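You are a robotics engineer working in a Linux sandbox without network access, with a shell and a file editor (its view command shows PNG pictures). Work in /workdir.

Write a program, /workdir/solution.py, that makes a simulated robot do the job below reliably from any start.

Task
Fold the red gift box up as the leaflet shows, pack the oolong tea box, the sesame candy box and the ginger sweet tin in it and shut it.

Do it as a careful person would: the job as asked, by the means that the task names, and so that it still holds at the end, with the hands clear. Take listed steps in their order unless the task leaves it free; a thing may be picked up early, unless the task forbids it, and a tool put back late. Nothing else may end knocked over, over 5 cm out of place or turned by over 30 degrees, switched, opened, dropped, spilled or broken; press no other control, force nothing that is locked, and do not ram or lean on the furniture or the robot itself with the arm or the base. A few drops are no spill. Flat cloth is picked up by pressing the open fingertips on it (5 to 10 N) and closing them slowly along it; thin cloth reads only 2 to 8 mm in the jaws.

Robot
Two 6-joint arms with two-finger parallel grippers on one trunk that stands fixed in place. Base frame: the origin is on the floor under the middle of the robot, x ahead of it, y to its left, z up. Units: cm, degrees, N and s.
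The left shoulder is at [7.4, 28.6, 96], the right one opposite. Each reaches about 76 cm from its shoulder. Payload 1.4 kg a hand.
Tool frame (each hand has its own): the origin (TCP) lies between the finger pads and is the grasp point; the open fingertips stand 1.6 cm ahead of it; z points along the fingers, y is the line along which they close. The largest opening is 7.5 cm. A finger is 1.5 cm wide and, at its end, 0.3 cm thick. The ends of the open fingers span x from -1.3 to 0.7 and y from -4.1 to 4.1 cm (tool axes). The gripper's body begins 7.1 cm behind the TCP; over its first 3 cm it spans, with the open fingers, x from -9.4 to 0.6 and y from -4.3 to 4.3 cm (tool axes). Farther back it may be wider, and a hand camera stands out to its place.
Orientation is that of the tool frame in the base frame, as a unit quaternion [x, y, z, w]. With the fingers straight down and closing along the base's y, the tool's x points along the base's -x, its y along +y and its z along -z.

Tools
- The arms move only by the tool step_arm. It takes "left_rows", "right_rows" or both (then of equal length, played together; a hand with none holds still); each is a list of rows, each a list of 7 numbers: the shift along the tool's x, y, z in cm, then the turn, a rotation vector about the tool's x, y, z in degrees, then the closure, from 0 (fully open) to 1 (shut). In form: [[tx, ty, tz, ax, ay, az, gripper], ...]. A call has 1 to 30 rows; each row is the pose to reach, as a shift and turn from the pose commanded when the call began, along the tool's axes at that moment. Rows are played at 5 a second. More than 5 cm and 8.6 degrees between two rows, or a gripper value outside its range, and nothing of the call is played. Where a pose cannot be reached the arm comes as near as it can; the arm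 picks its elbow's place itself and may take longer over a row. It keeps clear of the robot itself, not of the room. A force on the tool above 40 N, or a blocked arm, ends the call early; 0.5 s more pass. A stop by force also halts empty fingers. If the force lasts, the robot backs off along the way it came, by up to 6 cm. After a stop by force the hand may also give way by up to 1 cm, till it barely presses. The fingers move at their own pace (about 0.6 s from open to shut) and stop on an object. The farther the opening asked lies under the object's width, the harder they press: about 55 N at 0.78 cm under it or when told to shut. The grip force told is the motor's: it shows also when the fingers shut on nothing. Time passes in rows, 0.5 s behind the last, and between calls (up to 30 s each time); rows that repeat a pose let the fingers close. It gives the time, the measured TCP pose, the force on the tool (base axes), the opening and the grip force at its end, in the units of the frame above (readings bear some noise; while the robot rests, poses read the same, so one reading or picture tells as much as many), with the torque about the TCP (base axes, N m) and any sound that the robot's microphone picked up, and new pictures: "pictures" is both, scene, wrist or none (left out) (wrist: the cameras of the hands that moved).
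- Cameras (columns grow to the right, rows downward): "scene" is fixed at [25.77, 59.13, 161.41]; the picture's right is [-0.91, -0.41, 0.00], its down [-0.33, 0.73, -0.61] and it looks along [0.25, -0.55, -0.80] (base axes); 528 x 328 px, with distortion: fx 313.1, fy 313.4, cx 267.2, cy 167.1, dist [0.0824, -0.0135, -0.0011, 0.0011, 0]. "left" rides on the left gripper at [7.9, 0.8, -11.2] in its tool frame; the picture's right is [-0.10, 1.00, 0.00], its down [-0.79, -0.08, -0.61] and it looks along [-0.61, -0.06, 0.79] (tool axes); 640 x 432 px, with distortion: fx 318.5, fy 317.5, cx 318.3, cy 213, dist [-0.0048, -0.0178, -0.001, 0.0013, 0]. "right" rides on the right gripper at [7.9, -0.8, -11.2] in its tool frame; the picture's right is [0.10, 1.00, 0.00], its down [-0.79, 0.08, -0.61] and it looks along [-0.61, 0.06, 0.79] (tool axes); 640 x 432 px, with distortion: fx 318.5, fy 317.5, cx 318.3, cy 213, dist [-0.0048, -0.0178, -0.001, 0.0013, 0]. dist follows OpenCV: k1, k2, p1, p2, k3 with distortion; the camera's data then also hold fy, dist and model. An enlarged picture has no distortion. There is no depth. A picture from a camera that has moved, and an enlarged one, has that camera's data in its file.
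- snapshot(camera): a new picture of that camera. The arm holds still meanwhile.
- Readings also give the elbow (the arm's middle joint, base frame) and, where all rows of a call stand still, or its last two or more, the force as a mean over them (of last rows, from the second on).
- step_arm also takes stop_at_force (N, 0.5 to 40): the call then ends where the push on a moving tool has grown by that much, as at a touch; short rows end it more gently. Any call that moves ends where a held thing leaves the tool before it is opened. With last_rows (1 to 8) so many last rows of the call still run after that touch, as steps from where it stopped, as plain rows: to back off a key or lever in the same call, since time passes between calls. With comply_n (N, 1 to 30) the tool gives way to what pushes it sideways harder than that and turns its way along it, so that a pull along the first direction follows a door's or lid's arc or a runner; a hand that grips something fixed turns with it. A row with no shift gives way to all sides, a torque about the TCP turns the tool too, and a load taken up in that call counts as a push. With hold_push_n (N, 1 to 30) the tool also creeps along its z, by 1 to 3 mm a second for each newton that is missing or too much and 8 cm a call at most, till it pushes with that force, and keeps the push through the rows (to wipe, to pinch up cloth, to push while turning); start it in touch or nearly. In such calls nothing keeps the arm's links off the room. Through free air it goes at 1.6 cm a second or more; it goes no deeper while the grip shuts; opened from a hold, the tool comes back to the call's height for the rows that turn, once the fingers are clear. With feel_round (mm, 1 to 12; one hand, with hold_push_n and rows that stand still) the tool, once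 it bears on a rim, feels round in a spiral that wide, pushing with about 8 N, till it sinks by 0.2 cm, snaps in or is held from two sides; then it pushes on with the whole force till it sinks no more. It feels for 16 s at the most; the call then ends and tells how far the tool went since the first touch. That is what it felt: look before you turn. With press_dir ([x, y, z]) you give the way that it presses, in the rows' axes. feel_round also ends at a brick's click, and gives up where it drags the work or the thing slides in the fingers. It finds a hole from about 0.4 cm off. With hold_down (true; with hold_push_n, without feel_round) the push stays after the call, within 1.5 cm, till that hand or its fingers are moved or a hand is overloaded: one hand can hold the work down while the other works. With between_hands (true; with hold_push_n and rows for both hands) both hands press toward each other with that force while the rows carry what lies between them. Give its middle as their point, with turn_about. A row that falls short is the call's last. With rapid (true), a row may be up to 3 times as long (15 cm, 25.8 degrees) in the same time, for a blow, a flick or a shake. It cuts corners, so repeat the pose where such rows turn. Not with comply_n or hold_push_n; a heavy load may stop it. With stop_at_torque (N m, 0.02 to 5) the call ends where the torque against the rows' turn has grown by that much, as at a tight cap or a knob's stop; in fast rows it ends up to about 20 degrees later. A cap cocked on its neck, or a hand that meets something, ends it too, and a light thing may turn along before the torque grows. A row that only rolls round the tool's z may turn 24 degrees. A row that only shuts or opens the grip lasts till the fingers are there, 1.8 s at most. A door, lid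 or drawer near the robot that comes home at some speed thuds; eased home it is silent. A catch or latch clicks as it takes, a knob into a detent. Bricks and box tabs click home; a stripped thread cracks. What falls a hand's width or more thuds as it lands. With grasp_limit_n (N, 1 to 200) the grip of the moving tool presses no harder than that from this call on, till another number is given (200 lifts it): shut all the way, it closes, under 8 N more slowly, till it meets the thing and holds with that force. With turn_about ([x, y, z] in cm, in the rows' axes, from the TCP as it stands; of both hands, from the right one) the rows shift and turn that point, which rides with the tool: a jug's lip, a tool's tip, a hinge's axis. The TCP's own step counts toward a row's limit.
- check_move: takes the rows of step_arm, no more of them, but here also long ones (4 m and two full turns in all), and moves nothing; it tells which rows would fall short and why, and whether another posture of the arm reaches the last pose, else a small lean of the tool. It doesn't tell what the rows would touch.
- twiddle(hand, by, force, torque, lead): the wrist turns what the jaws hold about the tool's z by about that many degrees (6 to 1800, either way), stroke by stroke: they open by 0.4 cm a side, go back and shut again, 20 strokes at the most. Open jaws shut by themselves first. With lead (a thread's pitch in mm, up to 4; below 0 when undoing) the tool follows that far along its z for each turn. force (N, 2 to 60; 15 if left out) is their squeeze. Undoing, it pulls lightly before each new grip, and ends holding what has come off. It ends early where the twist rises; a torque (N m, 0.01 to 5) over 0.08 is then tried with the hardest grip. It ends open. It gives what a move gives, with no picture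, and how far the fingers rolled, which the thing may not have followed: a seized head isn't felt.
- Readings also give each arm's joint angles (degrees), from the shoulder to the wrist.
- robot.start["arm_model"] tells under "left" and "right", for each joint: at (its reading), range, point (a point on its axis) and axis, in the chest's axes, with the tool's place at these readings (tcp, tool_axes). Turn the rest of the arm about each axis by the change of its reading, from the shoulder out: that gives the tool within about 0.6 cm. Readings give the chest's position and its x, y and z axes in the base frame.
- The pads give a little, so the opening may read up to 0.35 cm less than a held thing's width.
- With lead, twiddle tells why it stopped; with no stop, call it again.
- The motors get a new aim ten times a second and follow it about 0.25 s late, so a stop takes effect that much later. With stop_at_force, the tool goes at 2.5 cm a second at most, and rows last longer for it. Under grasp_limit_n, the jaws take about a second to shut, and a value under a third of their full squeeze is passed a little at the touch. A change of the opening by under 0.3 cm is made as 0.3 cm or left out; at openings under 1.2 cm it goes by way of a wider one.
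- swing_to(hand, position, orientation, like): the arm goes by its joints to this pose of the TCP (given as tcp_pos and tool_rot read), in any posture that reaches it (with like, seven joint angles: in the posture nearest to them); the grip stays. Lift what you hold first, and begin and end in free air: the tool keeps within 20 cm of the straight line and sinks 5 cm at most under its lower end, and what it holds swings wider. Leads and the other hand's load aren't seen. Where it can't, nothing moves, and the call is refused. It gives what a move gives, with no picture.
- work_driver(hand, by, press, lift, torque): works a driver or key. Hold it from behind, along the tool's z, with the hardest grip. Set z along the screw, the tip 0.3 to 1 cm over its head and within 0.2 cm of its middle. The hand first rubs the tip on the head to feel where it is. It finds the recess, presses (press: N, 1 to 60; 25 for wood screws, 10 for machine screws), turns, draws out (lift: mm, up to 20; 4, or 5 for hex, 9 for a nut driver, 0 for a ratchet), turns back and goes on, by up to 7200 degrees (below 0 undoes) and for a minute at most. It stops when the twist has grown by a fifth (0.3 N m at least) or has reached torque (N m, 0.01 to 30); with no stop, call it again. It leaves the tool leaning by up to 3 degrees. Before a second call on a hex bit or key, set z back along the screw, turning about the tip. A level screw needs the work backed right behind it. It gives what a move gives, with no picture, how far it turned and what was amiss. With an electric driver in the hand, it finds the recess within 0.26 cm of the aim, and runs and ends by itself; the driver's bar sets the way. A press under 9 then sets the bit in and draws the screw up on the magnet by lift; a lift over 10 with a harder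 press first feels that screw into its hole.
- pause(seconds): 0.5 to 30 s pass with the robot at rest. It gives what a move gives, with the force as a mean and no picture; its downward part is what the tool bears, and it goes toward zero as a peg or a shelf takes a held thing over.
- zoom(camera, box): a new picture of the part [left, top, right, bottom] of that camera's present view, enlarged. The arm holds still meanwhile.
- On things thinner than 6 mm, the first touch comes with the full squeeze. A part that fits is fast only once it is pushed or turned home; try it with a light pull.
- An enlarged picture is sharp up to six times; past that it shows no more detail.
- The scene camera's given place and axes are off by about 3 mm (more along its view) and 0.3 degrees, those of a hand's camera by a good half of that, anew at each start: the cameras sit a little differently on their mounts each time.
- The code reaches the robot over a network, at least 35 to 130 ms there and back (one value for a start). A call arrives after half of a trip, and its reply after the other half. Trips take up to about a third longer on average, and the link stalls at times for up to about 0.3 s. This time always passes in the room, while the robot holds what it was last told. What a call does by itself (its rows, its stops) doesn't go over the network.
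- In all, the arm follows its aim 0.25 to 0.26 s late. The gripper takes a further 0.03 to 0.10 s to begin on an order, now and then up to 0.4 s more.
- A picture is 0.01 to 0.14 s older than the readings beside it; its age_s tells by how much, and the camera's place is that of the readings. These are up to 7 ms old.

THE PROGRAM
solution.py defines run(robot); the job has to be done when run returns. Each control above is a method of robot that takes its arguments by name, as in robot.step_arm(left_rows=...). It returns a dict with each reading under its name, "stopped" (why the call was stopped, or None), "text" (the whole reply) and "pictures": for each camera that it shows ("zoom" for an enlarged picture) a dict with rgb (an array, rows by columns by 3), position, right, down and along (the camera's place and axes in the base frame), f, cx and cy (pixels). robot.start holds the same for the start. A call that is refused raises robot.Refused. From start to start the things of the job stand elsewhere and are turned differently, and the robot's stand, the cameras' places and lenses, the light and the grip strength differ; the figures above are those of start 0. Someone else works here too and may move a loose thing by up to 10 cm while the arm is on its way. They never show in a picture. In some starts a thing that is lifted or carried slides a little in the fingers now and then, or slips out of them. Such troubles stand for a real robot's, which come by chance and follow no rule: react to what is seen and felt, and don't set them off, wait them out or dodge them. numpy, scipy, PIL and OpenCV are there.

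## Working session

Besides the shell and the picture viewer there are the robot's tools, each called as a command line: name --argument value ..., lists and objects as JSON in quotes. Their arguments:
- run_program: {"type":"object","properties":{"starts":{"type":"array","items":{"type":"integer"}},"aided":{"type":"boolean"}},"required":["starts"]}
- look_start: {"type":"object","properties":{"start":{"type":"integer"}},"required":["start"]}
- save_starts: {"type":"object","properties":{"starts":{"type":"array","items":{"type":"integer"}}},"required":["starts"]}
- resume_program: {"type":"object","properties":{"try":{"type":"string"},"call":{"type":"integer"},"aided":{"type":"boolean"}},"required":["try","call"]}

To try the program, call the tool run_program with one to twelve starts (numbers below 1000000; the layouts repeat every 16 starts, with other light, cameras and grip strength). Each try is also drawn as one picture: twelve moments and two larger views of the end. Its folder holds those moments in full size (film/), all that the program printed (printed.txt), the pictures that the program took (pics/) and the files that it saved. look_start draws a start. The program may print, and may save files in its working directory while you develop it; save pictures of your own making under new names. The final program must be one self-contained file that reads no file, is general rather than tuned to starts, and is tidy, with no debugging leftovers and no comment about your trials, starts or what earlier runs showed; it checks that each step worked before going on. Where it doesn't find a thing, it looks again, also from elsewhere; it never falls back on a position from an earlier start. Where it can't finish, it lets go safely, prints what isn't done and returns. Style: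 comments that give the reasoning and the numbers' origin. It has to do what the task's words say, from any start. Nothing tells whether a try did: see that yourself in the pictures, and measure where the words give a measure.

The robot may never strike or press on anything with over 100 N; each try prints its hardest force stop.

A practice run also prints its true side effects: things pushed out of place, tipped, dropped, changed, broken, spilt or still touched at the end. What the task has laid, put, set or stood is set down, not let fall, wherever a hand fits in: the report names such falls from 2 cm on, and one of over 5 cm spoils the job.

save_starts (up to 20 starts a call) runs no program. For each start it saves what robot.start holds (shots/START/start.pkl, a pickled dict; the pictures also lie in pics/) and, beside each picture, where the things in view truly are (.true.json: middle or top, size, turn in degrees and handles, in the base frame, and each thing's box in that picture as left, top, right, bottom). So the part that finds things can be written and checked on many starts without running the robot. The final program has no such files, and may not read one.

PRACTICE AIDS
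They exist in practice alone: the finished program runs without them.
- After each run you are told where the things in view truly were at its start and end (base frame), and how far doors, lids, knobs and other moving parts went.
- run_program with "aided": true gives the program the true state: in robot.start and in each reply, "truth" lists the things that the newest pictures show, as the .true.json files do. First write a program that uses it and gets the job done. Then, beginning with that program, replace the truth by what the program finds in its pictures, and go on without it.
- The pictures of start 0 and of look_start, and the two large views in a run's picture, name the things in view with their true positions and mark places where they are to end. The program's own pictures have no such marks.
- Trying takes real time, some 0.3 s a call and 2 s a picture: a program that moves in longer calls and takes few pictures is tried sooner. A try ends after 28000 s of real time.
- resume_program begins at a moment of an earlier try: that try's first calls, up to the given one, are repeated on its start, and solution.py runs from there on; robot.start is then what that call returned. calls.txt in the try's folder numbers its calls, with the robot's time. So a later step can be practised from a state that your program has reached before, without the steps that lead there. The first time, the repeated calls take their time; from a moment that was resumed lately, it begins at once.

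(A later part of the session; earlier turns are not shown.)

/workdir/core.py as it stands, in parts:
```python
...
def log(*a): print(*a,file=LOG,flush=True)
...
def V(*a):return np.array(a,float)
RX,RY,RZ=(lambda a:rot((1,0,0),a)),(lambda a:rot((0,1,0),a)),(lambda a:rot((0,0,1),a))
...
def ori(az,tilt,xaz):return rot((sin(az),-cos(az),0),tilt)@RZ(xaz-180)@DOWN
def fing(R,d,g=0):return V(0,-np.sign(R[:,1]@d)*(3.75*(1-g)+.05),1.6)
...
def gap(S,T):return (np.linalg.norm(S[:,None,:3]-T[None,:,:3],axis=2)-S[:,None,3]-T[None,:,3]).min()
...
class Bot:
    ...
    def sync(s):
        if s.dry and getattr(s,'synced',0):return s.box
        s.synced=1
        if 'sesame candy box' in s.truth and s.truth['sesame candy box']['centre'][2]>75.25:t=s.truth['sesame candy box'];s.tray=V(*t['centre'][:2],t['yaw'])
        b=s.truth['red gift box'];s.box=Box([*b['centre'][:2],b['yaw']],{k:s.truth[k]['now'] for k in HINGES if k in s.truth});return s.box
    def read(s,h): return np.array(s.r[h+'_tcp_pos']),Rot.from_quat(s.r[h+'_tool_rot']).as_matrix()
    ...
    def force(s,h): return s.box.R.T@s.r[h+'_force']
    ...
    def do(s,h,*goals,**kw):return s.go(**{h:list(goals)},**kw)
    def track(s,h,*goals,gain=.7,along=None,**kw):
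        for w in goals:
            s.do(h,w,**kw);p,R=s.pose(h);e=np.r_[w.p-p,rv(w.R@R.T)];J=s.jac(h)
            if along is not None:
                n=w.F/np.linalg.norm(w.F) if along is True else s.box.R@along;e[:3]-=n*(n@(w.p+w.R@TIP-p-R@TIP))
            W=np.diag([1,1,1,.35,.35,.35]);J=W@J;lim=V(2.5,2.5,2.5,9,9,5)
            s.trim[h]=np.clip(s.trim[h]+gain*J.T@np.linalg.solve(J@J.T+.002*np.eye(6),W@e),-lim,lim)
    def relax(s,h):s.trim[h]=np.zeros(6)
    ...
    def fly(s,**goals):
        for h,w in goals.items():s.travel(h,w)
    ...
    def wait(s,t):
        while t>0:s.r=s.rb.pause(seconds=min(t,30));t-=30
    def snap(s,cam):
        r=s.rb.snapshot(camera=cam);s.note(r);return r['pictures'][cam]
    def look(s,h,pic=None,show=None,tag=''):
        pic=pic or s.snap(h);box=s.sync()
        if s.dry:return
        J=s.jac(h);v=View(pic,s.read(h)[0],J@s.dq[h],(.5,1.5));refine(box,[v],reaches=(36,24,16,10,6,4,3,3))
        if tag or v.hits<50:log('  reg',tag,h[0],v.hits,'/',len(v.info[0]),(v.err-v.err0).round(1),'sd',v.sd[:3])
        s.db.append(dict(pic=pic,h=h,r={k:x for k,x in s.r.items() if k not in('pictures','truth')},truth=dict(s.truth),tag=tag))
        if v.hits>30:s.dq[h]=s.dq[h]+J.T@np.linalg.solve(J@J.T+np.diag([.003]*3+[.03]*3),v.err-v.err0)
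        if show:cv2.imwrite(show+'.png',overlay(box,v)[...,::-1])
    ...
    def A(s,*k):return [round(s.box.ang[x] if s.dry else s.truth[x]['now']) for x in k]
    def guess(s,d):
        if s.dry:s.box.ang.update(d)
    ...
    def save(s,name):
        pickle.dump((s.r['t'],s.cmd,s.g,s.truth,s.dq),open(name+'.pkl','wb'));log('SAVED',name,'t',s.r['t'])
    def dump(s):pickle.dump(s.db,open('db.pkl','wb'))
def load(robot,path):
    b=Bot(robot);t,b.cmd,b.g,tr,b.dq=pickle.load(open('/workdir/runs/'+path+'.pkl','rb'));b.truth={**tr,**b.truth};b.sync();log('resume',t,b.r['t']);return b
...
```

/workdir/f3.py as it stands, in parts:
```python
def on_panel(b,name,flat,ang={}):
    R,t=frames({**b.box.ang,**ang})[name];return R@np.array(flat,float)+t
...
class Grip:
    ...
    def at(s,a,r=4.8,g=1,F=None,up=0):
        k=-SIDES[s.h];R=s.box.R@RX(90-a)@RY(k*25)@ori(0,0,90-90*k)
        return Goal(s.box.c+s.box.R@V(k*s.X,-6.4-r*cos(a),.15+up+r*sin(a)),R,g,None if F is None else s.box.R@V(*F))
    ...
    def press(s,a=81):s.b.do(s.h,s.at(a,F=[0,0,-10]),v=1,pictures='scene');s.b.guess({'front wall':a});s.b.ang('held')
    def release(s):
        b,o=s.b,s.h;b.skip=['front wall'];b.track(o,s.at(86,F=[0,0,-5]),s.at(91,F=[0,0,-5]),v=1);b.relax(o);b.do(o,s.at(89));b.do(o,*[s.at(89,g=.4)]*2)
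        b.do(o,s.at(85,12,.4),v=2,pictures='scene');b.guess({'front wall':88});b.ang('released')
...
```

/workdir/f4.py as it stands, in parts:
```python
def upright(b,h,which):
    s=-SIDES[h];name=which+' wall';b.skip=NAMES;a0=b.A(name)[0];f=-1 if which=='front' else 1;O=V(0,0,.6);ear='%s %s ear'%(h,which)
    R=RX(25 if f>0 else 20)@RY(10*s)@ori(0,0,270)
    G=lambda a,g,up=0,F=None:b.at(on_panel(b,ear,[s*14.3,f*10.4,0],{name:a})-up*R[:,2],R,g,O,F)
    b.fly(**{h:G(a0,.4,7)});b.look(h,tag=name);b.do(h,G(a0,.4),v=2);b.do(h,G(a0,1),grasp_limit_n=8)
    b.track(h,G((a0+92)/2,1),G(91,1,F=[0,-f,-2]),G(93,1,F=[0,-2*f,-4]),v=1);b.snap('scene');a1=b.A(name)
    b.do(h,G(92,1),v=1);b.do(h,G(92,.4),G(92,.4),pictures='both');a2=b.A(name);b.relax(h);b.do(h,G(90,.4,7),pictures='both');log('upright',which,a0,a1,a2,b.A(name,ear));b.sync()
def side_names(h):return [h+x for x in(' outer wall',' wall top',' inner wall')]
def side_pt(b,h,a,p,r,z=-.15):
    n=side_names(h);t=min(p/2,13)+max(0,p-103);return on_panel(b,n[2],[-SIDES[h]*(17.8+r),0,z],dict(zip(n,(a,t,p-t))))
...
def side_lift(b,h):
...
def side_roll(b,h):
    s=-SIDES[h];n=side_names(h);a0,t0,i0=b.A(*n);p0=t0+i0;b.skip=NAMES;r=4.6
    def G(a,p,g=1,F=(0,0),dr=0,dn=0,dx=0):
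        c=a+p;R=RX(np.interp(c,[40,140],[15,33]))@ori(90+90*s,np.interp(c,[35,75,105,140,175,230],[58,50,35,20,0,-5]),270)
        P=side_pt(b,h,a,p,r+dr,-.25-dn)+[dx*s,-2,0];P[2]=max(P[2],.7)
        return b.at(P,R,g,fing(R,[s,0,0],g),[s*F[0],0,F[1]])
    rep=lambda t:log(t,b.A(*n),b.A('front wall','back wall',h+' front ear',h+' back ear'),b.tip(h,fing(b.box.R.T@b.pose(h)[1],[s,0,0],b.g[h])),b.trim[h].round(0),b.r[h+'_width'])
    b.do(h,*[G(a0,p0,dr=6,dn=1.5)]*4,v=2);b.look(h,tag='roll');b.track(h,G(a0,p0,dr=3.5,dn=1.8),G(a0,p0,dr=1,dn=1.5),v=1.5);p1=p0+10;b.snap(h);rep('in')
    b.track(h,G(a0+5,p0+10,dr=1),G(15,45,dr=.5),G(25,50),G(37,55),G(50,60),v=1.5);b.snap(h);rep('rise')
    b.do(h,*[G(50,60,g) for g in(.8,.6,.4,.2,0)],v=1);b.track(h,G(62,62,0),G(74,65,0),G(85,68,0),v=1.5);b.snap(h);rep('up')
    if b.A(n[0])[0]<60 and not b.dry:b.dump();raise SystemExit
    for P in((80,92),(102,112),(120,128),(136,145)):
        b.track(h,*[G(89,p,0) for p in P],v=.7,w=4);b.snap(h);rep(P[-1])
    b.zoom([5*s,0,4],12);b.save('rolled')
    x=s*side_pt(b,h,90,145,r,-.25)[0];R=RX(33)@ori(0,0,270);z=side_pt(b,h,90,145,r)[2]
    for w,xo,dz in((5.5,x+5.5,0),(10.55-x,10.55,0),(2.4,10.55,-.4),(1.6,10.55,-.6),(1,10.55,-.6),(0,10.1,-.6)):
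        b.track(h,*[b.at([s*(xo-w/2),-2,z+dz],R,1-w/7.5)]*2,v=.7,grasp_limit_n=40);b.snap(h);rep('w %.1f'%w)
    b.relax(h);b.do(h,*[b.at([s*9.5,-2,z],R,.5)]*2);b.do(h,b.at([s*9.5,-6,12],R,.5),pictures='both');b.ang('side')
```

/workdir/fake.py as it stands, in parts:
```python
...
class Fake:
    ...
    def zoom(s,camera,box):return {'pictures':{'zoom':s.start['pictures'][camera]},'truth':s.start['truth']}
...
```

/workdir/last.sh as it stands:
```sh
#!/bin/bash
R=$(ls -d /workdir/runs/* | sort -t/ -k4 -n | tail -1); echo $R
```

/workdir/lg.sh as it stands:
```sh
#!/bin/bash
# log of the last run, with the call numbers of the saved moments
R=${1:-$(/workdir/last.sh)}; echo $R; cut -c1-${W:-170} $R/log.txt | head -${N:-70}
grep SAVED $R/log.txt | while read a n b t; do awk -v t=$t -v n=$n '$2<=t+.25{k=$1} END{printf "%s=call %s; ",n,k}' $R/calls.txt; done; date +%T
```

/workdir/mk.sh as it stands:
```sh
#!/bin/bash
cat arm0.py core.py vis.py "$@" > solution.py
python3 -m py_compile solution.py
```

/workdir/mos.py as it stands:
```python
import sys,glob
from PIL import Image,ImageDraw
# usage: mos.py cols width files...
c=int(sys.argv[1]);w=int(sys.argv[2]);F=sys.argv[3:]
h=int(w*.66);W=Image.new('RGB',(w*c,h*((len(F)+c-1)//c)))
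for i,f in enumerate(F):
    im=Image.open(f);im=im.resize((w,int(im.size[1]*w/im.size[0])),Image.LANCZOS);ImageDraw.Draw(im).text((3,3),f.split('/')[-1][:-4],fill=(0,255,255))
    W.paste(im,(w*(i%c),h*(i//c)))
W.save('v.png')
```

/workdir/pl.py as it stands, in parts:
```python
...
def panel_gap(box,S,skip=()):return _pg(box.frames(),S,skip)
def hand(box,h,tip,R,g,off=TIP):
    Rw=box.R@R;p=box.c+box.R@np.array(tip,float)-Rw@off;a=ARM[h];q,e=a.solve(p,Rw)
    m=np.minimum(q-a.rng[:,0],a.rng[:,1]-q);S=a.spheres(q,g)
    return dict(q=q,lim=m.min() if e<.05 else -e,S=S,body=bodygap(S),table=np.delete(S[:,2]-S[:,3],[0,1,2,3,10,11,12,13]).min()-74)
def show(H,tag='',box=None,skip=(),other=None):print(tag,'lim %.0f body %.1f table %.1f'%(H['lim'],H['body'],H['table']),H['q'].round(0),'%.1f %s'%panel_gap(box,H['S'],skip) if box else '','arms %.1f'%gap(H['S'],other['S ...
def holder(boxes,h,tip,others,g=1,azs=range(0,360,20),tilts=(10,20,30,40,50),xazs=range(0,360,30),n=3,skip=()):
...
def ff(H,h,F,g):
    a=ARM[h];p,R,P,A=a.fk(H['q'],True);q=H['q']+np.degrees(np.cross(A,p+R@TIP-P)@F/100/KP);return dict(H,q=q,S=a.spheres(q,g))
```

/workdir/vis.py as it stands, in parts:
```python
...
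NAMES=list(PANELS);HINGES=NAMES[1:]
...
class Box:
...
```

View /workdir/v.png

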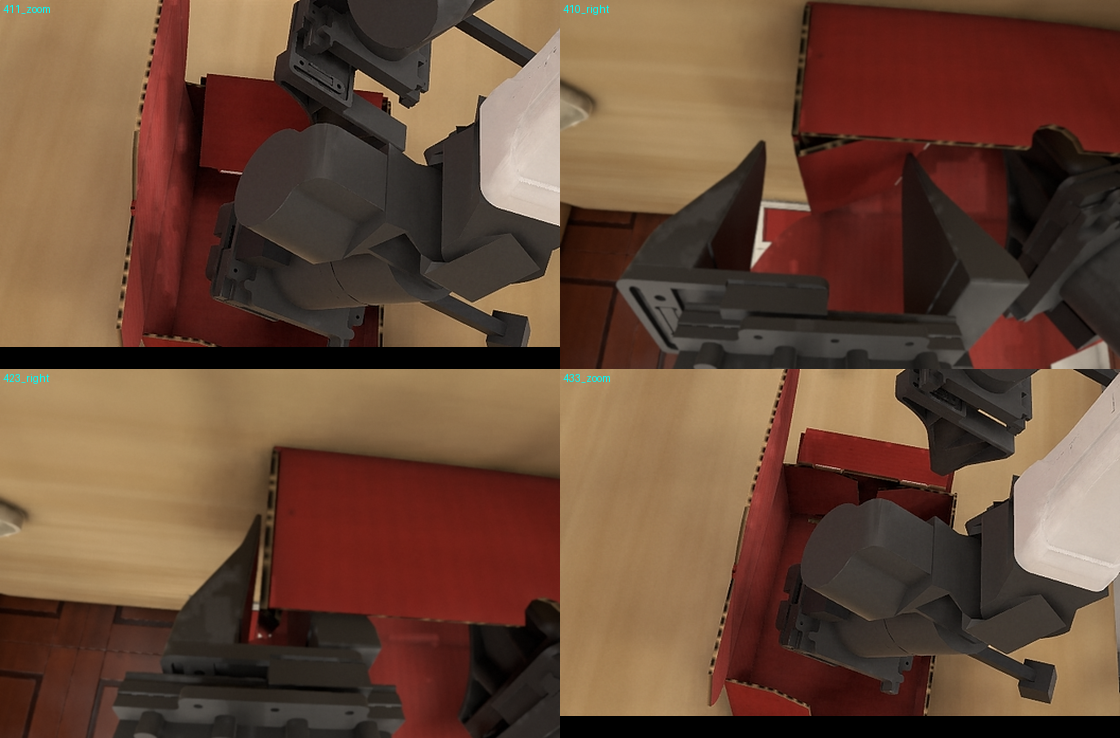

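```bash
cd /workdir
cat > p9.py <<'E'
from pl import *
exec(open('f3.py').read());exec(open('f4.py').read())
class B:at=Bot.at
b=B();h=sys.argv[1];s=-SIDES[h];o=OTHER[h]
ang={'front wall':88,'back wall':88,'lid':11,**{k:87 for k in HINGES if 'ear' in k}}
if h=='left':ang.update({k:90 for k in side_names('right')})
b.box=Box(eval(sys.argv[2]),ang);O=[]
for a,p,g in((37,55,1),(50,60,0),(85,68,0),(89,92,0),(89,120,0),(89,145,0),(90,180,.85)):
    c=a+p;R=RX(np.interp(c,[40,140],[15,33]))@ori(90+90*s,np.interp(c,[35,75,105,140,175,230],[58,50,35,20,0,-5]),270)
    H=hand(b.box,h,side_pt(b,h,a,p,4.6,-.25)+[0,-2,0],R,g,fing(R,[s,0,0],g));O.append(H);show(H,str((a,p)),b.box)
for tip in eval(sys.argv[3]):
    print(tip);holder([b.box],o,[*tip,.5],O,azs=range(90-s*90-90,90-s*90+91,15),tilts=(20,28,36,44),xazs=range(0,360,30),n=2,skip=['floor'])
E
time python3 p9.py right "[43,22,-88]" "[(-2.5,.2),(-2.5,2),(-1,2),(-4,2),(-1,3.5),(-4,0)]"
```

```text
(37, 55) lim 65 body 6.8 table 11.3 [ 34.  33. 107.  -2.  67.  32.] 4.0 right lid wing/7 
(50, 60) lim 70 body 6.6 table 9.2 [ 37.  33. 105.   2.  77.  31.] 2.8 right lid wing/7 
(85, 68) lim 63 body 6.2 table 11.7 [ 51.  43.  80.  25. 105.  41.] 2.0 tuck flap/7 
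(89, 92) lim 42 body 4.9 table 11.3 [ 56.  56.  57.  46. 116.  49.] 2.3 lid/7 
(89, 120) lim 42 body 3.0 table 9.0 [ 56.  59.  56.  46. 118.  50.] 2.0 front wall/2 
(89, 145) lim 43 body 1.6 table 7.2 [ 56.  60.  58.  45. 119.  51.] 0.8 front wall/4 
(90, 180) lim 43 body 1.1 table 5.8 [ 56.  64.  55.  45. 119.  51.] -0.6 right front ear/13 
(-2.5, 0.2)
1.2 ori(60,44,270) gap 5.2 panel 0.2 front wall/26 table 2.9 body 5.2 [ -2.  29. 142. -30.  70.   7.]
0.8 ori(60,36,270) gap 4.6 panel -0.2 tuck flap/38 table 3.5 body 4.1 [ -0.  28. 135. -15.  74.   7.]
(-2.5, 2)
1.4 ori(60,44,240) gap 2.4 panel 0.7 front wall/26 table 3.1 body 7.7 [  2.  29. 139. -29.  72. -19.]
1.3 ori(75,44,300) gap 4.5 panel 0.3 left front ear/25 table 2.8 body 5.6 [  0.  31. 142. -36.  81.  36.]
(-1, 2)
1.6 ori(75,44,300) gap 2.7 panel 0.6 front wall/28 table 2.8 body 5.7 [  3.  31. 142. -36.  83.  38.]
1.2 ori(60,44,270) gap 4.0 panel 0.2 lid/7 table 2.9 body 6.4 [  1.  31. 137. -29.  71.  10.]
(-4, 2)
1.3 ori(45,44,210) gap 3.3 panel 0.3 left back ear/28 table 3.1 body 10.9 [ -3.  30. 136. -19.  60. -52.]
1.3 ori(90,36,300) gap 2.5 panel 0.3 tuck flap/38 table 3.5 body 5.6 [  4.  28. 136. -20.  93.  35.]
(-1, 3.5)
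1.0 ori(75,44,300) gap 3.2 panel -0.0 lid/17 table 2.8 body 6.8 [  3.  32. 139. -34.  83.  38.]
0.3 ori(60,44,240) gap 1.8 panel -0.7 lid/22 table 3.1 body 8.9 [  4.  31. 135. -28.  74. -18.]
(-4, 0)
1.4 ori(75,36,270) gap 3.1 panel 0.4 left front ear/28 table 3.7 body 3.8 [  2.  26. 139. -20.  84.   6.]
0.8 ori(30,36,0) gap 4.6 panel -0.2 left front ear/6 table 0.2 body 10.5 [-16.  40. 125.   4.  56.  80.]
real	0m33.265s
user	0m33.281s
sys	0m0.071s
```

```bash
cd /workdir; cat > p9.py <<'E'
from pl import *
exec(open('f3.py').read());exec(open('f4.py').read())
class B:at=Bot.at
b=B();h=sys.argv[1];s=-SIDES[h];o=OTHER[h]
ang={'front wall':88,'back wall':88,'lid':11,**{k:87 for k in HINGES if 'ear' in k}}
for P in eval(sys.argv[2]):
  b.box=Box(P,ang)
  for X,lean in eval(sys.argv[3]):
    R=RY(-s*lean)@ori(0,0,90+90*s);G=hand(b.box,o,[-s*X,-6.4,4.9],R,.96,V(0,0,0));show(G,'%s grip %s'%(P,(X,lean)),b.box,['front wall'])
    G2=ff(G,o,V(0,0,-15),.96);out=[]
    for a,p,g in((0,0,0),(0,30,1),(37,55,1),(50,60,0),(85,68,0),(89,92,0),(89,145,0),(90,180,.85)):
        c=a+p;R=RX(np.interp(c,[40,140],[15,33]))@ori(90+90*s,np.interp(c,[0,35,75,105,140,175,230],[10,58,50,35,20,0,-5]),270)
        H=hand(b.box,h,side_pt(b,h,a,p,4.6 if c else 6.8,-.25)+[0,-2,0],R,g,fing(R,[s,0,0],g));out.append('%d:l%.0f b%.1f a%.1f %.1f'%(c,H['lim'],H['body'],min(gap(H['S'],G['S']),gap(H['S'],G2['S'])),panel_gap(b.box,H['S'],['front wall',h+' front ear'])[0]))
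    print('    ',' | '.join(out))
E
python3 p9.py left "[[44,22,-88],[44,25,-88],[44,25,-78],[44,25,-98]]" "[(6.5,25),(4,30)]";python3 p9.py right "[[44,22,-88],[44,25,-88]]" "[(6.5,25),(4,30)]"
```

```text
[44, 22, -88] grip (6.5, 25) lim 43 body 9.2 table 7.3 [ 53.  64.  51.  45.  75. -36.] 1.3 right front ear/14 
     0:l57 b5.3 a24.5 9.0 | 30:l9 b7.8 a23.8 9.0 | 92:l36 b6.2 a16.6 4.0 | 110:l47 b6.1 a13.8 2.8 | 153:l44 b6.2 a6.1 2.0 | 181:l40 b5.1 a3.5 2.3 | 234:l37 b1.8 a4.9 2.6 | 270:l36 b1.4 a5.5 1.9
[44, 22, -88] grip (4, 30) lim 47 body 9.1 table 7.2 [ 54.  65.  50.  41.  72. -34.] 2.5 tuck flap/38 
     0:l57 b5.3 a22.9 9.0 | 30:l9 b7.8 a22.5 9.0 | 92:l36 b6.2 a14.9 4.0 | 110:l47 b6.1 a12.0 2.8 | 153:l44 b6.2 a4.3 2.0 | 181:l40 b5.1 a1.7 2.3 | 234:l37 b1.8 a3.6 2.6 | 270:l36 b1.4 a3.9 1.9
[44, 25, -88] grip (6.5, 25) lim 26 body 9.2 table 7.3 [ 55.  75.  28.  56.  75. -35.] 1.2 right front ear/14 
     0:l53 b7.6 a23.6 9.0 | 30:l-0 b10.1 a22.0 9.0 | 92:l30 b6.6 a16.6 4.0 | 110:l45 b6.2 a13.8 2.8 | 153:l47 b6.2 a6.1 2.0 | 181:l41 b5.1 a3.5 2.3 | 234:l37 b1.8 a4.9 2.8 | 270:l36 b1.4 a5.5 1.9
[44, 25, -88] grip (4, 30) lim 21 body 9.1 table 7.2 [ 55.  78.  23.  53.  73. -33.] 2.7 tuck flap/38 
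     0:l53 b7.6 a22.8 9.0 | 30:l-0 b10.1 a20.8 9.0 | 92:l30 b6.6 a14.9 4.0 | 110:l45 b6.2 a12.0 2.8 | 153:l47 b6.2 a4.3 2.0 | 181:l41 b5.1 a1.7 2.3 | 234:l37 b1.8 a3.6 2.8 | 270:l36 b1.4 a3.9 1.9
[44, 25, -78] grip (6.5, 25) lim -0 body 10.6 table 7.3 [ 53.  82.  14.  66.  71. -46.] 1.1 right front ear/14 
     0:l63 b3.2 a24.6 9.0 | 30:l20 b5.7 a24.1 9.0 | 92:l41 b4.5 a16.7 4.0 | 110:l47 b4.3 a13.9 2.8 | 153:l39 b4.8 a6.2 2.0 | 181:l37 b4.5 a3.6 2.3 | 234:l34 b1.0 a5.1 2.4 | 270:l33 b0.4 a5.7 1.9
[44, 25, -78] grip (4, 30) lim -0 body 10.2 table 7.1 [ 54.  83.  14.  62.  68. -44.] 1.9 tuck flap/38 
     0:l63 b3.2 a23.1 9.0 | 30:l20 b5.7 a22.7 9.0 | 92:l41 b4.5 a15.1 4.0 | 110:l47 b4.3 a12.3 2.8 | 153:l39 b4.8 a4.4 2.0 | 181:l37 b4.5 a1.9 2.3 | 234:l34 b1.0 a3.7 2.4 | 270:l33 b0.4 a4.2 1.9
[44, 25, -98] grip (6.5, 25) lim 29 body 7.8 table 7.3 [ 57.  74.  31.  52.  80. -23.] 1.2 right front ear/14 
     0:l41 b12.8 a20.2 9.0 | 30:l-5 b11.7 a17.6 9.0 | 92:l14 b10.6 a16.6 4.0 | 110:l31 b10.0 a13.8 2.8 | 153:l55 b7.6 a6.1 2.0 | 181:l45 b6.0 a3.5 2.3 | 234:l42 b3.4 a4.9 2.9 | 270:l41 b3.0 a5.5 1.9
[44, 25, -98] grip (4, 30) lim 24 body 8.0 table 7.2 [ 57.  77.  26.  49.  78. -22.] 3.0 right front ear/14 
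     0:l41 b12.8 a19.5 9.0 | 30:l-5 b11.7 a16.4 9.0 | 92:l14 b10.6 a14.9 4.0 | 110:l31 b10.0 a12.0 2.8 | 153:l55 b7.6 a4.3 2.0 | 181:l45 b6.0 a1.7 2.3 | 234:l42 b3.4 a3.6 2.9 | 270:l41 b3.0 a3.9 1.9
[44, 22, -88] grip (6.5, 25) lim 28 body 8.6 table 7.3 [ -2.  24. 122.  34.  65. -90.] -0.3 tuck flap/38 
     0:l69 b5.7 a24.5 9.0 | 30:l46 b7.5 a23.8 9.0 | 92:l64 b7.5 a16.5 4.0 | 110:l72 b7.3 a13.8 2.8 | 153:l63 b6.7 a6.1 2.0 | 181:l41 b5.4 a3.5 2.3 | 234:l42 b2.3 a4.9 2.9 | 270:l42 b2.0 a4.5 1.9
[44, 22, -88] grip (4, 30) lim 30 body 8.6 table 7.2 [ -0.  24. 123.  32.  60. -88.] -0.4 tuck flap/38 
     0:l69 b5.7 a22.9 9.0 | 30:l46 b7.5 a22.4 9.0 | 92:l64 b7.5 a14.9 4.0 | 110:l72 b7.3 a12.0 2.8 | 153:l63 b6.7 a4.2 2.0 | 181:l41 b5.4 a1.7 2.3 | 234:l42 b2.3 a3.4 2.9 | 270:l42 b2.0 a3.4 1.9
[44, 25, -88] grip (6.5, 25) lim 22 body 8.6 table 7.3 [ -8.  25. 121.  37.  65. -96.] 0.1 tuck flap/38 
     0:l67 b5.7 a24.4 9.0 | 30:l48 b7.5 a23.6 9.0 | 92:l66 b7.5 a16.6 4.0 | 110:l77 b7.3 a13.8 2.8 | 153:l57 b6.7 a6.1 2.0 | 181:l30 b5.4 a3.5 2.3 | 234:l31 b2.3 a4.7 2.9 | 270:l23 b2.0 a4.3 1.9
[44, 25, -88] grip (4, 30) lim 23 body 8.6 table 7.2 [ -6.  25. 121.  36.  60. -95.] -0.3 tuck flap/38 
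     0:l67 b5.7 a22.9 9.0 | 30:l48 b7.5 a22.2 9.0 | 92:l66 b7.5 a14.9 4.0 | 110:l77 b7.3 a12.0 2.8 | 153:l57 b6.7 a4.2 2.0 | 181:l30 b5.4 a1.7 2.3 | 234:l31 b2.3 a3.2 2.9 | 270:l23 b2.0 a3.3 1.9
```

```bash
cd /workdir; python3 - <<'E'
s=open('f3.py').read()
s=s.replace("RY(k*25)@ori(0,0,90-90*k)","RY(k*34)@ori(0,0,90-90*k)")
s=s.replace("    def release(s):","""    def stand(s,N=14):
        s.b.track(s.h,s.at(86,F=[0,0,-5]),s.at(90,F=[0,0,-5]),v=1);s.b.do(s.h,s.at(90,F=[0,0,-N]),v=1,pictures='scene');s.b.guess({'front wall':90});s.b.ang('stand')
    def release(s):""")
open('f3.py','w').write(s)
s=open('f4.py').read()
i=s.index('def side_names')
s='''def upright(b,h):
    s=-SIDES[h];name='back wall';b.skip=NAMES;a0=b.A(name)[0]
    G=lambda a,r=12.5,F=0:b.at(on_panel(b,h+' lid wing',[s*r,19.5,-.8],{name:a}),RX(a-80)@ori(90+s*105,55,270),1,F=[0,-F,0])
    b.fly(**{h:G(a0-12,18)});b.look(h,tag=name);b.do(h,G(a0-10),v=2)
    for A in((a0,(a0+90)/2,90),(94,),(98,)):
        b.track(h,*[G(a,F=1.5) for a in A],v=1);b.snap('scene');log('  up',A[-1],b.A(name,'lid',h+' lid wing'))
    b.wait(5);b.relax(h);b.do(h,G(90),G(80),G(80,18),v=1.5,pictures='both');b.guess({name:88});b.ang('upright');b.sync()
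'''+s[i:]
i=s.index("    x=s*side_pt(b,h,90,145,r,-.25)[0]")
s=s[:i]+'''def side_click(b,h,r=4.6):
    s=-SIDES[h];n=side_names(h)
    rep=lambda t:log(t,b.A(*n),b.A('front wall','back wall',h+' front ear',h+' back ear'),b.tip(h),b.force(h).round(0),b.trim[h].round(0),b.r[h+'_width'])
    x=s*side_pt(b,h,90,145,r,-.25)[0];R=RX(33)@ori(0,0,270);z=side_pt(b,h,90,145,r)[2]
    for w,xo,dz in((5.5,x+5.5,0),(10.55-x,10.55,0),(2.4,10.55,-.4),(1.6,10.55,-.6)):
        b.track(h,*[b.at([s*(xo-w/2),-2,z+dz],R,1-w/7.5)]*2,v=.7,grasp_limit_n=40);b.snap(h);rep('w %.1f'%w)
    b.relax(h);P=lambda F,g=1:b.at([s*10,-2,z-.6],R,g,F=[0,0,-F])
    for i in range(3):
        b.do(h,*[P(0)]*3,grasp_limit_n=12);b.snap(h);rep('shut')
        if not b.r['stopped']:break
    for F in(8,16,22,28):
        b.do(h,P(F),P(F),v=.5);b.snap(h);rep('F %d'%F)
        if b.tip(h)[2]<.8:break
    b.do(h,P(0),v=.7);b.do(h,*[b.at([s*9.5,-2,z],R,.5)]*3);b.do(h,b.at([s*9.5,-6,12],R,.5),pictures='both');b.ang('side')
'''
open('f4.py','w').write(s)
E
cat > e18.py <<'E'
def run(robot):
    b=load(robot,'054_start15/rears');g=Grip(b,'left');g.stand()
    upright(b,'right');b.save('upright')
    side_lift(b,'right');b.guess({'right inner wall':28});b.save('sidelift');side_roll(b,'right');side_click(b,'right');b.zoom([5,0,4],14);b.save('side');b.dump()
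E
./mk.sh f1.py f2.py f3.py f4.py e18.py; FROM=054_start15/rears python3 fake.py 15
```

```text
  FLY UNREACH right 10.546152944602065 [20. 79. 27. 74. 33. 30.]
  UNREACH  right 0 [48.72  2.15 85.58] e 1.35 [20. 79. 27. 72. 33. 31.]
  UNREACH  right 0 [49.74  9.38 87.49] e 0.9 [29. 76. 23. 57. 44. 30.]
 dry run ok
```

```bash
cd /workdir; sed -i 's/RX(a-80)@ori(90+s\*105,55,270)/ori(90+s*np.interp(a,[65,95],[82,95]),58,270)/' f4.py; sed -i 's/G(a0-12,18)/G(a0-10,17.5)/' f4.py; ./mk.sh f1.py f2.py f3.py f4.py e18.py; FROM=054_start15/rears python3 fake.py 15
```

```text
call 9 ['right'] elbow 14 arms 18.8 body 16.3 9.0  b.track(h,*[G(a,F=1.5) for a in A],v=1);b.snap('scene');log('  up',A[-
call 14 ['right'] elbow 14 arms 17.2 body 16.7 9.0  b.wait(5);b.relax(h);b.do(h,G(90),G(80),G(80,18),v=1.5,pictures='both'
 dry run ok
```

```bash
cd /workdir; cat > p10.py <<'E'
from pl import *
exec(open('f3.py').read())
class B:at=Bot.at
b=B();h='right';s=1
for cy in(22,26):
 for o in [(135,35,270),(150,40,270),(160,45,270),(160,45,300),(170,45,290),(140,45,300)]:
  out=[]
  for a,aw in((60,72),(72,72),(85,85),(96,92)):
    b.box=Box([44,cy,-88],{'front wall':88,'back wall':aw,'lid':11,**{k:87 for k in HINGES if 'ear' in k}})
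    H=hand(b.box,h,on_panel(b,h+' lid wing',[s*13,21,-.8],{'back wall':a}),ori(*o),1);out.append('e%.0f l%.0f %.1f %s'%(H['q'][2],H['lim'],*panel_gap(b.box,H['S'][np.r_[2:10,12:len(H['S'])]])))
  print(cy,o,' | '.join(out).replace('right ',''))
E
python3 p10.py
```

```text
22 (135, 35, 270) e27 l-2 -0.6 lid wing/0 | e23 l21 -0.3 lid wing/8 | e51 l47 -0.6 lid wing/8 | e64 l53 0.0 lid wing/8
22 (150, 40, 270) e29 l-1 -0.2 lid wing/0 | e33 l31 -0.6 lid wing/8 | e55 l52 -0.7 lid wing/8 | e68 l59 -0.2 lid wing/8
22 (160, 45, 270) e27 l-2 0.0 lid wing/0 | e32 l30 -0.5 lid wing/8 | e56 l54 -0.5 lid wing/8 | e69 l61 -0.3 lid wing/8
22 (160, 45, 300) e27 l-2 -0.3 lid wing/0 | e27 l25 -0.5 lid wing/8 | e53 l51 -0.5 lid wing/0 | e67 l60 -0.5 lid wing/8
22 (170, 45, 290) e27 l-4 0.3 lid wing/0 | e34 l-2 -0.2 lid wing/1 | e33 l31 -0.3 lid wing/0 | e54 l49 -0.4 lid wing/8
22 (140, 45, 300) e40 l38 -0.3 lid wing/2 | e56 l54 -0.5 lid wing/8 | e69 l66 -0.7 lid wing/8 | e79 l71 -0.1 lid wing/8
26 (135, 35, 270) e27 l-4 -0.2 lid wing/0 | e27 l-2 0.2 lid wing/1 | e27 l25 -0.6 lid wing/8 | e49 l47 0.0 lid wing/8
26 (150, 40, 270) e5 l-3 -0.5 lid wing/0 | e26 l-1 0.0 lid wing/1 | e39 l37 -0.7 lid wing/8 | e56 l54 -0.2 lid wing/8
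26 (160, 45, 270) e27 l-3 -0.1 lid wing/0 | e24 l-1 0.1 lid wing/1 | e42 l40 -0.5 lid wing/8 | e59 l57 -0.3 lid wing/8
26 (160, 45, 300) e29 l-3 0.2 lid wing/1 | e27 l-2 -0.1 lid wing/9 | e37 l35 -0.5 lid wing/0 | e55 l53 -0.5 lid wing/8
26 (170, 45, 290) e27 l-5 0.8 lid wing/1 | e27 l-3 0.5 lid wing/1 | e23 l-1 -0.3 lid wing/0 | e40 l38 -0.4 lid wing/8
26 (140, 45, 300) e20 l-1 -0.4 lid wing/2 | e39 l37 -0.5 lid wing/8 | e57 l55 -0.7 lid wing/8 | e68 l66 -0.1 lid wing/8
```

```bash
cd /workdir; sed -n 303,318p runs/054_start15/calls.txt | cut -c1-120; ls runs/054_start15/pics/ | grep png | awk -F_ '$1>=335 && $1<=360' | tr '\n' ' '; grep -n "back wall" runs/054_start15/log.txt | tail -3
```

```text
303 557.8 s step_arm
304 557.9 s snapshot
305 559.9 s step_arm
306 562.6 s step_arm
307 568.1 s step_arm
308 568.1 s snapshot
309 569.5 s step_arm
310 573.4 s step_arm
311 574.2 s step_arm
312 576.0 s step_arm
313 577.4 s step_arm
314 577.4 s snapshot
315 578.8 s step_arm
316 580.0 s step_arm
317 581.1 s step_arm
318 584.0 s step_arm
335_left.png 335_scene.png 342_scene.png 345_left.png 349_right.png 356_scene.png 358_right.png 358_scene.png 359_right.png 359_scene.png 39:  reg back wall r 65 / 192 [ 0.2  0.4  0.3  0.4 -0.4 -0.4] sd [0.1  0.07 0.09]
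```

```bash
cd /workdir; P=runs/054_start15/pics; python3 mos.py 2 480 $P/349_right.png $P/358_right.png $P/356_scene.png $P/359_right.png
```

```text
(no output)
```

View /workdir/v.png

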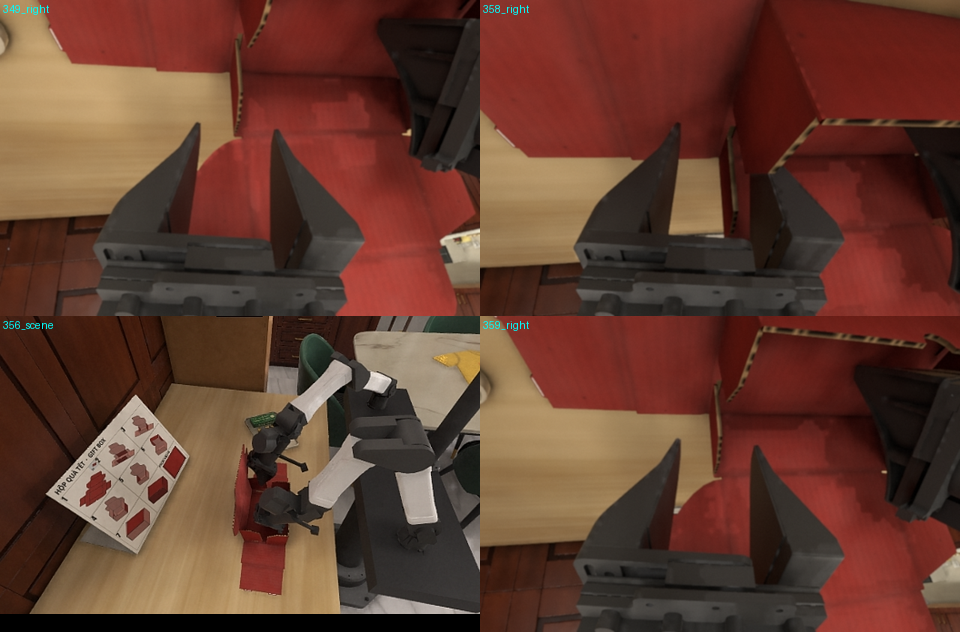

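```bash
cd /workdir; python3 - <<'E'
s=open('f4.py').read()
i=s.index("    G=lambda a,r=12.5");j=s.index("    for A in((a0,(a0+90)")
s=s[:i]+"""    R=ori(90+s*50,45,270+s*30);G=lambda a,up=0,F=0:b.at(on_panel(b,h+' lid wing',[s*13,20.5,-.8],{name:a})+V(s*up,0,up*.5),R,1,F=[0,-F,0])
    b.fly(**{h:G(a0-8,5)});b.look(h,tag=name);b.do(h,G(a0-8),v=2)
"""+s[j:]
s=s.replace("G(80),G(80,18)","G(78),G(78,5)")
open('f4.py','w').write(s)
E
./mk.sh f1.py f2.py f3.py f4.py e18.py; FROM=054_start15/rears python3 fake.py 15
```

```text
 dry run ok
```

resume_program --try "054_start15" --call 239 --aided true

```text
start 15: the program ran to its end; ended at 499 s after 58 calls; force stops 0; side effects: gift box front is still touched; gift box right inner is still touched; picture: runs/055_start15/film.png
truly, at the start (base frame, cm): red gift box middle [48.7, 10.7, 74.1], turned 4.0 degrees; oolong tea box middle [50.7, -26.3, 75.5], turned 30.0 degrees; red gift box inside top [48.7, 11.1, 74.3], turned 4.0 degrees; sesame candy box middle [46.9, -19.7, 75.3], turned 30.0 degrees; ginger sweet tin middle [43.0, -12.9, 75.3], turned 30.0 degrees; red gift box left wall top middle [31.3, 9.5, 74.1], turned to 0.0 degrees (shut 90.0, open 0.0); red gift box left outer wall middle [35.0, 9.7, 74.1], turned to 0.0 degrees (shut 90.0, open 0.0); red gift box left inner wall middle [27.6, 9.2, 74.1], turned to 0.0 degrees (shut 90.0, open 0.0); red gift box left back ear middle [35.2, 19.4, 74.1], turned to 0.0 degrees (shut 90.0, open 0.0); red gift box left front ear middle [36.6, 0.1, 74.1], turned to -0.0 degrees (shut 90.0, open 0.0); red gift box left lid wing middle [35.6, 29.3, 74.1], turned to 0.0 degrees (shut 90.0, open 0.0); red gift box back wall middle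 [48.0, 20.5, 74.1], turned to -0.0 degrees (shut 90.0, open 0.0); red gift box front wall middle [49.4, 1.0, 74.1], turned to 0.0 degrees (shut 90.0, open 0.0); red gift box lid middle [47.3, 30.1, 74.1], turned to 0.0 degrees (shut 90.0, open 0.0); red gift box right outer wall middle [62.4, 11.7, 74.1], turned to 0.0 degrees (shut 90.0, open 0.0); red gift box right back ear middle [60.9, 21.3, 74.1], turned to 0.0 degrees (shut 90.0, open 0.0)
truly, at the end (base frame, cm): red gift box middle [44.3, 22.6, 74.2], turned -87.0 degrees; oolong tea box middle [50.7, -26.3, 75.5], turned 30.0 degrees; red gift box inside top [44.7, 22.6, 74.3], turned -87.0 degrees; sesame candy box middle [46.9, -19.7, 75.3], turned 30.0 degrees; ginger sweet tin middle [43.0, -12.9, 75.3], turned 30.0 degrees; red gift box right inner wall middle [45.2, 7.5, 81.6], turned to 67.7 degrees (shut 90.0, open 0.0); red gift box left front ear middle [36.2, 34.9, 77.4], turned to -19.5 degrees (shut 90.0, open 0.0); red gift box front wall middle [37.9, 22.2, 77.5], turned to 90.1 degrees (shut 90.0, open 0.0); red gift box right front ear middle [41.4, 12.4, 77.4], turned to 88.3 degrees (shut 90.0, open 0.0); red gift box right wall top middle [45.3, 6.5, 78.3], turned to 9.6 degrees (shut 90.0, open 0.0); red gift box right lid wing middle [51.0, 11.3, 87.2], turned to 0.1 degrees (shut 90.0, open 0.0); red gift box right outer wall middle [45.1, 9.5, 76.1], turned to 35.0 degrees (shut 90.0, open 0.0); red gift box right back ear middle [48.7, 12.7, 77.6], turned to 85.8 degrees (shut 90.0, open 0.0); red gift box left outer wall middle [43.5, 36.3, 74.2], turned to 0.5 degrees (shut 90.0, open 0.0); red gift box left wall top middle [43.2, 40.1, 74.2], turned to -0.0 degrees (shut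 90.0, open 0.0); red gift box lid middle [50.3, 23.0, 87.1], turned to 12.5 degrees (shut 90.0, open 0.0)
truly, parts that move: red gift box left wall top turns from 90 (shut) to 0 (open) degrees: 0 at the start, 0 to 0 on the way, -0 at the end; red gift box left outer wall turns from 90 (shut) to 0 (open) degrees: 0 at the start, 0 to 0.6 on the way, 0.5 at the end; red gift box left inner wall turns from 90 (shut) to 0 (open) degrees: 0 at the start, 0 to 0 on the way, -0 at the end; red gift box left back ear turns from 90 (shut) to 0 (open) degrees: 0 at the start, -13.1 to 0 on the way, -13.1 at the end; red gift box left front ear turns from 90 (shut) to 0 (open) degrees: -0 at the start, -19.6 to -0 on the way, -19.5 at the end; red gift box left lid wing turns from 90 (shut) to 0 (open) degrees: 0 at the start, 0 to 0 on the way, 0 at the end; red gift box back wall turns from 90 (shut) to 0 (open) degrees: -0 at the start, -0 to 93.1 on the way, 85.7 at the end; red gift box front wall turns from 90 (shut) to 0 (open) degrees: 0 at the start, 0 to 92.1 on the way, 90.1 at the end
```

```bash
cd /workdir; N=120 ./lg.sh | grep -v "  reg"
```

```text
/workdir/runs/055_start15
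resume 426.4 426.4
grip t 435.1 l tip [-5.71 -6.37  3.86] F [-1.  1.  1.] w 0.24
   BOX stand 438.0 [44.2, 22.5, 74.2] -87.0 0 Lbackear=-13 Lfrontear=-20 back=77 front=90 lid=11 Rbackear=86 ~tuckflap=3 Rfrontear=88
  up 90 [92, 11, 3]
  up 94 [92, 11, 8]
  up 98 [92, 11, 14]
   BOX upright 457.4 [44.3, 22.6, 74.2] -87.0 0 Lbackear=-13 Lfrontear=-20 back=86 front=90 lid=12 Rbackear=86 ~tuckflap=3 ~Rfrontear=88
SAVED upright t 457.4
pushed [0, 0, 0] [24.72 -2.1   0.29] [11. -5.  4.] [0. 0. 0. 0. 0. 0.]
30 [0, 13, 14] [24.05 -2.05  3.61] [7. 2. 2.] [-0.2 -0.7  1.3 -1.4 -0.7 -0.1]
45 [0, 15, 31] [22.8  -2.08  5.4 ] [7. 1. 5.] [-0.3 -1.1  1.4 -1.8 -0.6  0.1]
58 [0, 10, 56] [20.93 -2.09  6.69] [ 8. -3.  6.] [-0.4 -0.4  0.2 -0.7 -0.4  0.1]
set [0, 1, 32] [28.92 -2.15  4.75] [-2.  3. -0.] [0. 0. 0. 0. 0. 0.]
SAVED sidelift t 483.7
in [0, 1, 32] [90, 86, 88, 86] [23.41 -2.08  1.93] [ 0.  0. -0. -1.  0.  0.] 0.0
rise [34, 12, 70] [90, 86, 88, 86] [13.6  -2.17 10.86] [ 1. -0. -1. -0. -1.  0.] 0.0
up [35, 10, 68] [90, 86, 88, 86] [ 7.18 -1.29 10.46] [ 1.  1. -1.  0. -2.  1.] 7.46
upright=call 259; sidelift=call 281; 15:53:56
```

```bash
cd /workdir; python3 - <<'E'
s=open('f4.py').read()
s=s.replace("G(a0,p0,dr=1,dn=1.5),v=1.5);p1=p0+10;","G(a0,p0,dr=-.2,dn=1.4),v=1.5);")
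s=s.replace("b.track(h,G(a0+5,p0+10,dr=1),G(15,45,dr=.5),G(25,50),G(37,55),G(50,60),v=1.5);b.snap(h);rep('rise')","b.track(h,G(0,45,dr=-.3,dn=.3),G(1,55,dr=-.3),G(8,61,dr=-.3),v=1.5);b.snap(h);rep('rise');b.track(h,G(22,63),G(37,64),G(50,65),v=1.5);b.snap(h);rep('rise')")
s=s.replace("G(50,60,g)","G(50,65,g)").replace("G(62,62,0),G(74,65,0),G(85,68,0)","G(62,66,0),G(74,67,0),G(85,68,0)").replace("r=4.6","r=4.4")
open('f4.py','w').write(s)
E
cat > e18.py <<'E'
def run(robot):
    b=load(robot,'055_start15/sidelift');b.guess({'right inner wall':28});side_roll(b,'right');side_click(b,'right');b.zoom([5,0,4],14);b.save('side');b.dump()
E
./mk.sh f1.py f2.py f3.py f4.py e18.py; FROM=055_start15/sidelift python3 fake.py 15
```

```text
 dry run ok
```

resume_program --try "055_start15" --call 281 --aided true

```text
start 15: the program ran to its end; ended at 538 s after 58 calls; force stops 0; side effects: gift box front is still touched; picture: runs/056_start15/film.png
truly, at the start (base frame, cm): red gift box middle [48.7, 10.7, 74.1], turned 4.0 degrees; oolong tea box middle [50.7, -26.3, 75.5], turned 30.0 degrees; red gift box inside top [48.7, 11.1, 74.3], turned 4.0 degrees; sesame candy box middle [46.9, -19.7, 75.3], turned 30.0 degrees; ginger sweet tin middle [43.0, -12.9, 75.3], turned 30.0 degrees; red gift box left wall top middle [31.3, 9.5, 74.1], turned to 0.0 degrees (shut 90.0, open 0.0); red gift box left outer wall middle [35.0, 9.7, 74.1], turned to 0.0 degrees (shut 90.0, open 0.0); red gift box left inner wall middle [27.6, 9.2, 74.1], turned to 0.0 degrees (shut 90.0, open 0.0); red gift box left back ear middle [35.2, 19.4, 74.1], turned to 0.0 degrees (shut 90.0, open 0.0); red gift box left front ear middle [36.6, 0.1, 74.1], turned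 to -0.0 degrees (shut 90.0, open 0.0); red gift box left lid wing middle [35.6, 29.3, 74.1], turned to 0.0 degrees (shut 90.0, open 0.0); red gift box back wall middle [48.0, 20.5, 74.1], turned to -0.0 degrees (shut 90.0, open 0.0); red gift box front wall middle [49.4, 1.0, 74.1], turned to 0.0 degrees (shut 90.0, open 0.0); red gift box lid middle [47.3, 30.1, 74.1], turned to 0.0 degrees (shut 90.0, open 0.0); red gift box right outer wall middle [62.4, 11.7, 74.1], turned to 0.0 degrees (shut 90.0, open 0.0); red gift box right back ear middle [60.9, 21.3, 74.1], turned to 0.0 degrees (shut 90.0, open 0.0)
truly, at the end (base frame, cm): red gift box middle [44.3, 22.5, 74.2], turned -87.0 degrees; oolong tea box middle [50.7, -26.3, 75.5], turned 30.0 degrees; red gift box inside top [44.7, 22.5, 74.4], turned -87.0 degrees; sesame candy box middle [46.9, -19.7, 75.3], turned 30.0 degrees; ginger sweet tin middle [43.0, -12.9, 75.3], turned 30.0 degrees; red gift box left front ear middle [36.2, 34.8, 77.4], turned to -19.5 degrees (shut 90.0, open 0.0); red gift box front wall middle [37.9, 22.1, 77.6], turned to 90.3 degrees (shut 90.0, open 0.0); red gift box right inner wall middle [44.9, 11.2, 81.0], turned to 81.1 degrees (shut 90.0, open 0.0); red gift box right front ear middle [41.3, 12.2, 77.5], turned to 88.4 degrees (shut 90.0, open 0.0); red gift box right wall top middle [45.0, 8.0, 80.0], turned to 34.6 degrees (shut 90.0, open 0.0); red gift box left outer wall middle [43.5, 36.2, 74.2], turned to 0.5 degrees (shut 90.0, open 0.0); red gift box right outer wall middle [44.9, 10.1, 77.0], turned to 51.7 degrees (shut 90.0, open 0.0); red gift box right lid wing middle [50.8, 11.1, 87.3], turned to 0.1 degrees (shut 90.0, open 0.0); red gift box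 left wall top middle [43.3, 39.9, 74.2], turned to -0.0 degrees (shut 90.0, open 0.0); red gift box right back ear middle [48.6, 12.5, 77.7], turned to 85.9 degrees (shut 90.0, open 0.0); red gift box back wall middle [50.9, 22.8, 77.6], turned to 85.9 degrees (shut 90.0, open 0.0)
truly, parts that move: red gift box left wall top turns from 90 (shut) to 0 (open) degrees: 0 at the start, 0 to 0 on the way, -0 at the end; red gift box left outer wall turns from 90 (shut) to 0 (open) degrees: 0 at the start, 0 to 0.5 on the way, 0.5 at the end; red gift box left inner wall turns from 90 (shut) to 0 (open) degrees: 0 at the start, 0 to 0 on the way, -0 at the end; red gift box left back ear turns from 90 (shut) to 0 (open) degrees: 0 at the start, -13.1 to 0 on the way, -13.1 at the end; red gift box left front ear turns from 90 (shut) to 0 (open) degrees: -0 at the start, -19.5 to -0 on the way, -19.5 at the end; red gift box left lid wing turns from 90 (shut) to 0 (open) degrees: 0 at the start, 0 to 0 on the way, 0 at the end; red gift box back wall turns from 90 (shut) to 0 (open) degrees: -0 at the start, -0 to 92.1 on the way, 85.9 at the end; red gift box front wall turns from 90 (shut) to 0 (open) degrees: 0 at the start, 0 to 92.1 on the way, 90.3 at the end
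```

```bash
cd /workdir; N=120 ./lg.sh | grep -v "  reg"
```

```text
/workdir/runs/056_start15
resume 483.7 483.8
in [0, 1, 32] [90, 86, 88, 86] [22.25 -2.07  1.25] [ 0.  0. -0. -0.  0. -0.] 0.0
rise [9, 5, 44] [90, 86, 88, 86] [19.62 -1.81  4.73] [ 1. -1. -0.  1. -0.  0.] 0.0
rise [50, 8, 53] [90, 86, 88, 86] [13.26 -1.74 11.13] [ 1.  0. -1.  0. -1.  0.] 0.0
up [79, 11, 72] [90, 86, 89, 88] [ 6.63 -2.15 10.19] [ 0.  1. -1.  1.  0.  0.] 7.46
92 [83, 11, 97] [90, 86, 89, 89] [ 5.74 -2.08  7.83] [-0.  1. -1.  1.  1.  0.] 7.46
112 [83, 11, 114] [90, 86, 89, 89] [ 5.95 -1.98  6.34] [-0.  1. -0.  0.  1.  0.] 7.46
128 [86, 10, 121] [90, 86, 89, 89] [ 5.96 -1.65  5.4 ] [ 0.  1.  1.  1.  0. -0.] 7.46
145 [90, 11, 140] [90, 86, 90, 90] [ 6.73 -2.09  3.55] [-0.  1.  0.  3.  0. -1.] 7.49
SAVED rolled t 507.6
w 5.5 [90, 12, 139] [90, 86, 90, 90] [ 9.78 -2.03  3.57] [-2.  1.  1.] [-1.  0.  1.  2. -0. -1.] 5.54
w 3.5 [90, 11, 140] [90, 86, 90, 90] [ 8.85 -2.05  3.81] [-5.  3.  1.] [-0.  0.  1.  2.  1. -1.] 3.48
  STOP  stopped in row 1 (right hand): the held thing left the tool; the commanded pose is now the measured one
  STOP  stopped in row 1 (right hand): the held thing left the tool; the commanded pose is now the measured one
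w 2.4 [90, 26, 134] [90, 86, 90, 90] [ 9.   -2.05  3.81] [ 0.  0. -1.] [-1.  1.  1.  2.  1. -1.] 2.35
  STOP  stopped in row 3 (right hand): the held thing left the tool; the commanded pose is now the measured one
w 1.6 [90, 44, 126] [90, 86, 90, 90] [ 9.49 -1.93  3.47] [-1. -1.  2.] [-1.  1.  1.  3.  1. -1.] 1.61
shut [90, 49, 125] [90, 86, 90, 90] [ 9.56 -1.9   3.51] [-1.  0.  2.] [0. 0. 0. 0. 0. 0.] 1.3
F 8 [90, 59, 121] [90, 86, 90, 90] [ 9.71 -2.09  3.21] [-1. -0.  9.] [0. 0. 0. 0. 0. 0.] 0.86
F 16 [90, 60, 120] [90, 86, 90, 90] [ 9.83 -2.33  2.99] [-1.  1. 16.] [0. 0. 0. 0. 0. 0.] 0.86
F 22 [90, 60, 119] [90, 86, 90, 90] [ 9.93 -2.49  2.74] [ 1. -1. 20.] [0. 0. 0. 0. 0. 0.] 0.86
F 28 [90, 61, 119] [90, 86, 90, 90] [10.02 -2.72  2.42] [-2.  1. 26.] [0. 0. 0. 0. 0. 0.] 0.86
   BOX side 538.0 [44.3, 22.5, 74.2] -87.0 0 ~Lbackear=-13 Lfrontear=-20 back=86 front=90 ~lid=12 Router=52 Rbackear=86 ~tuckflap=3 Rfrontear=88 Rwalltop=35 Rinner=81
SAVED side t 538.0
rolled=call 313; side=call 339; 16:00:09
```

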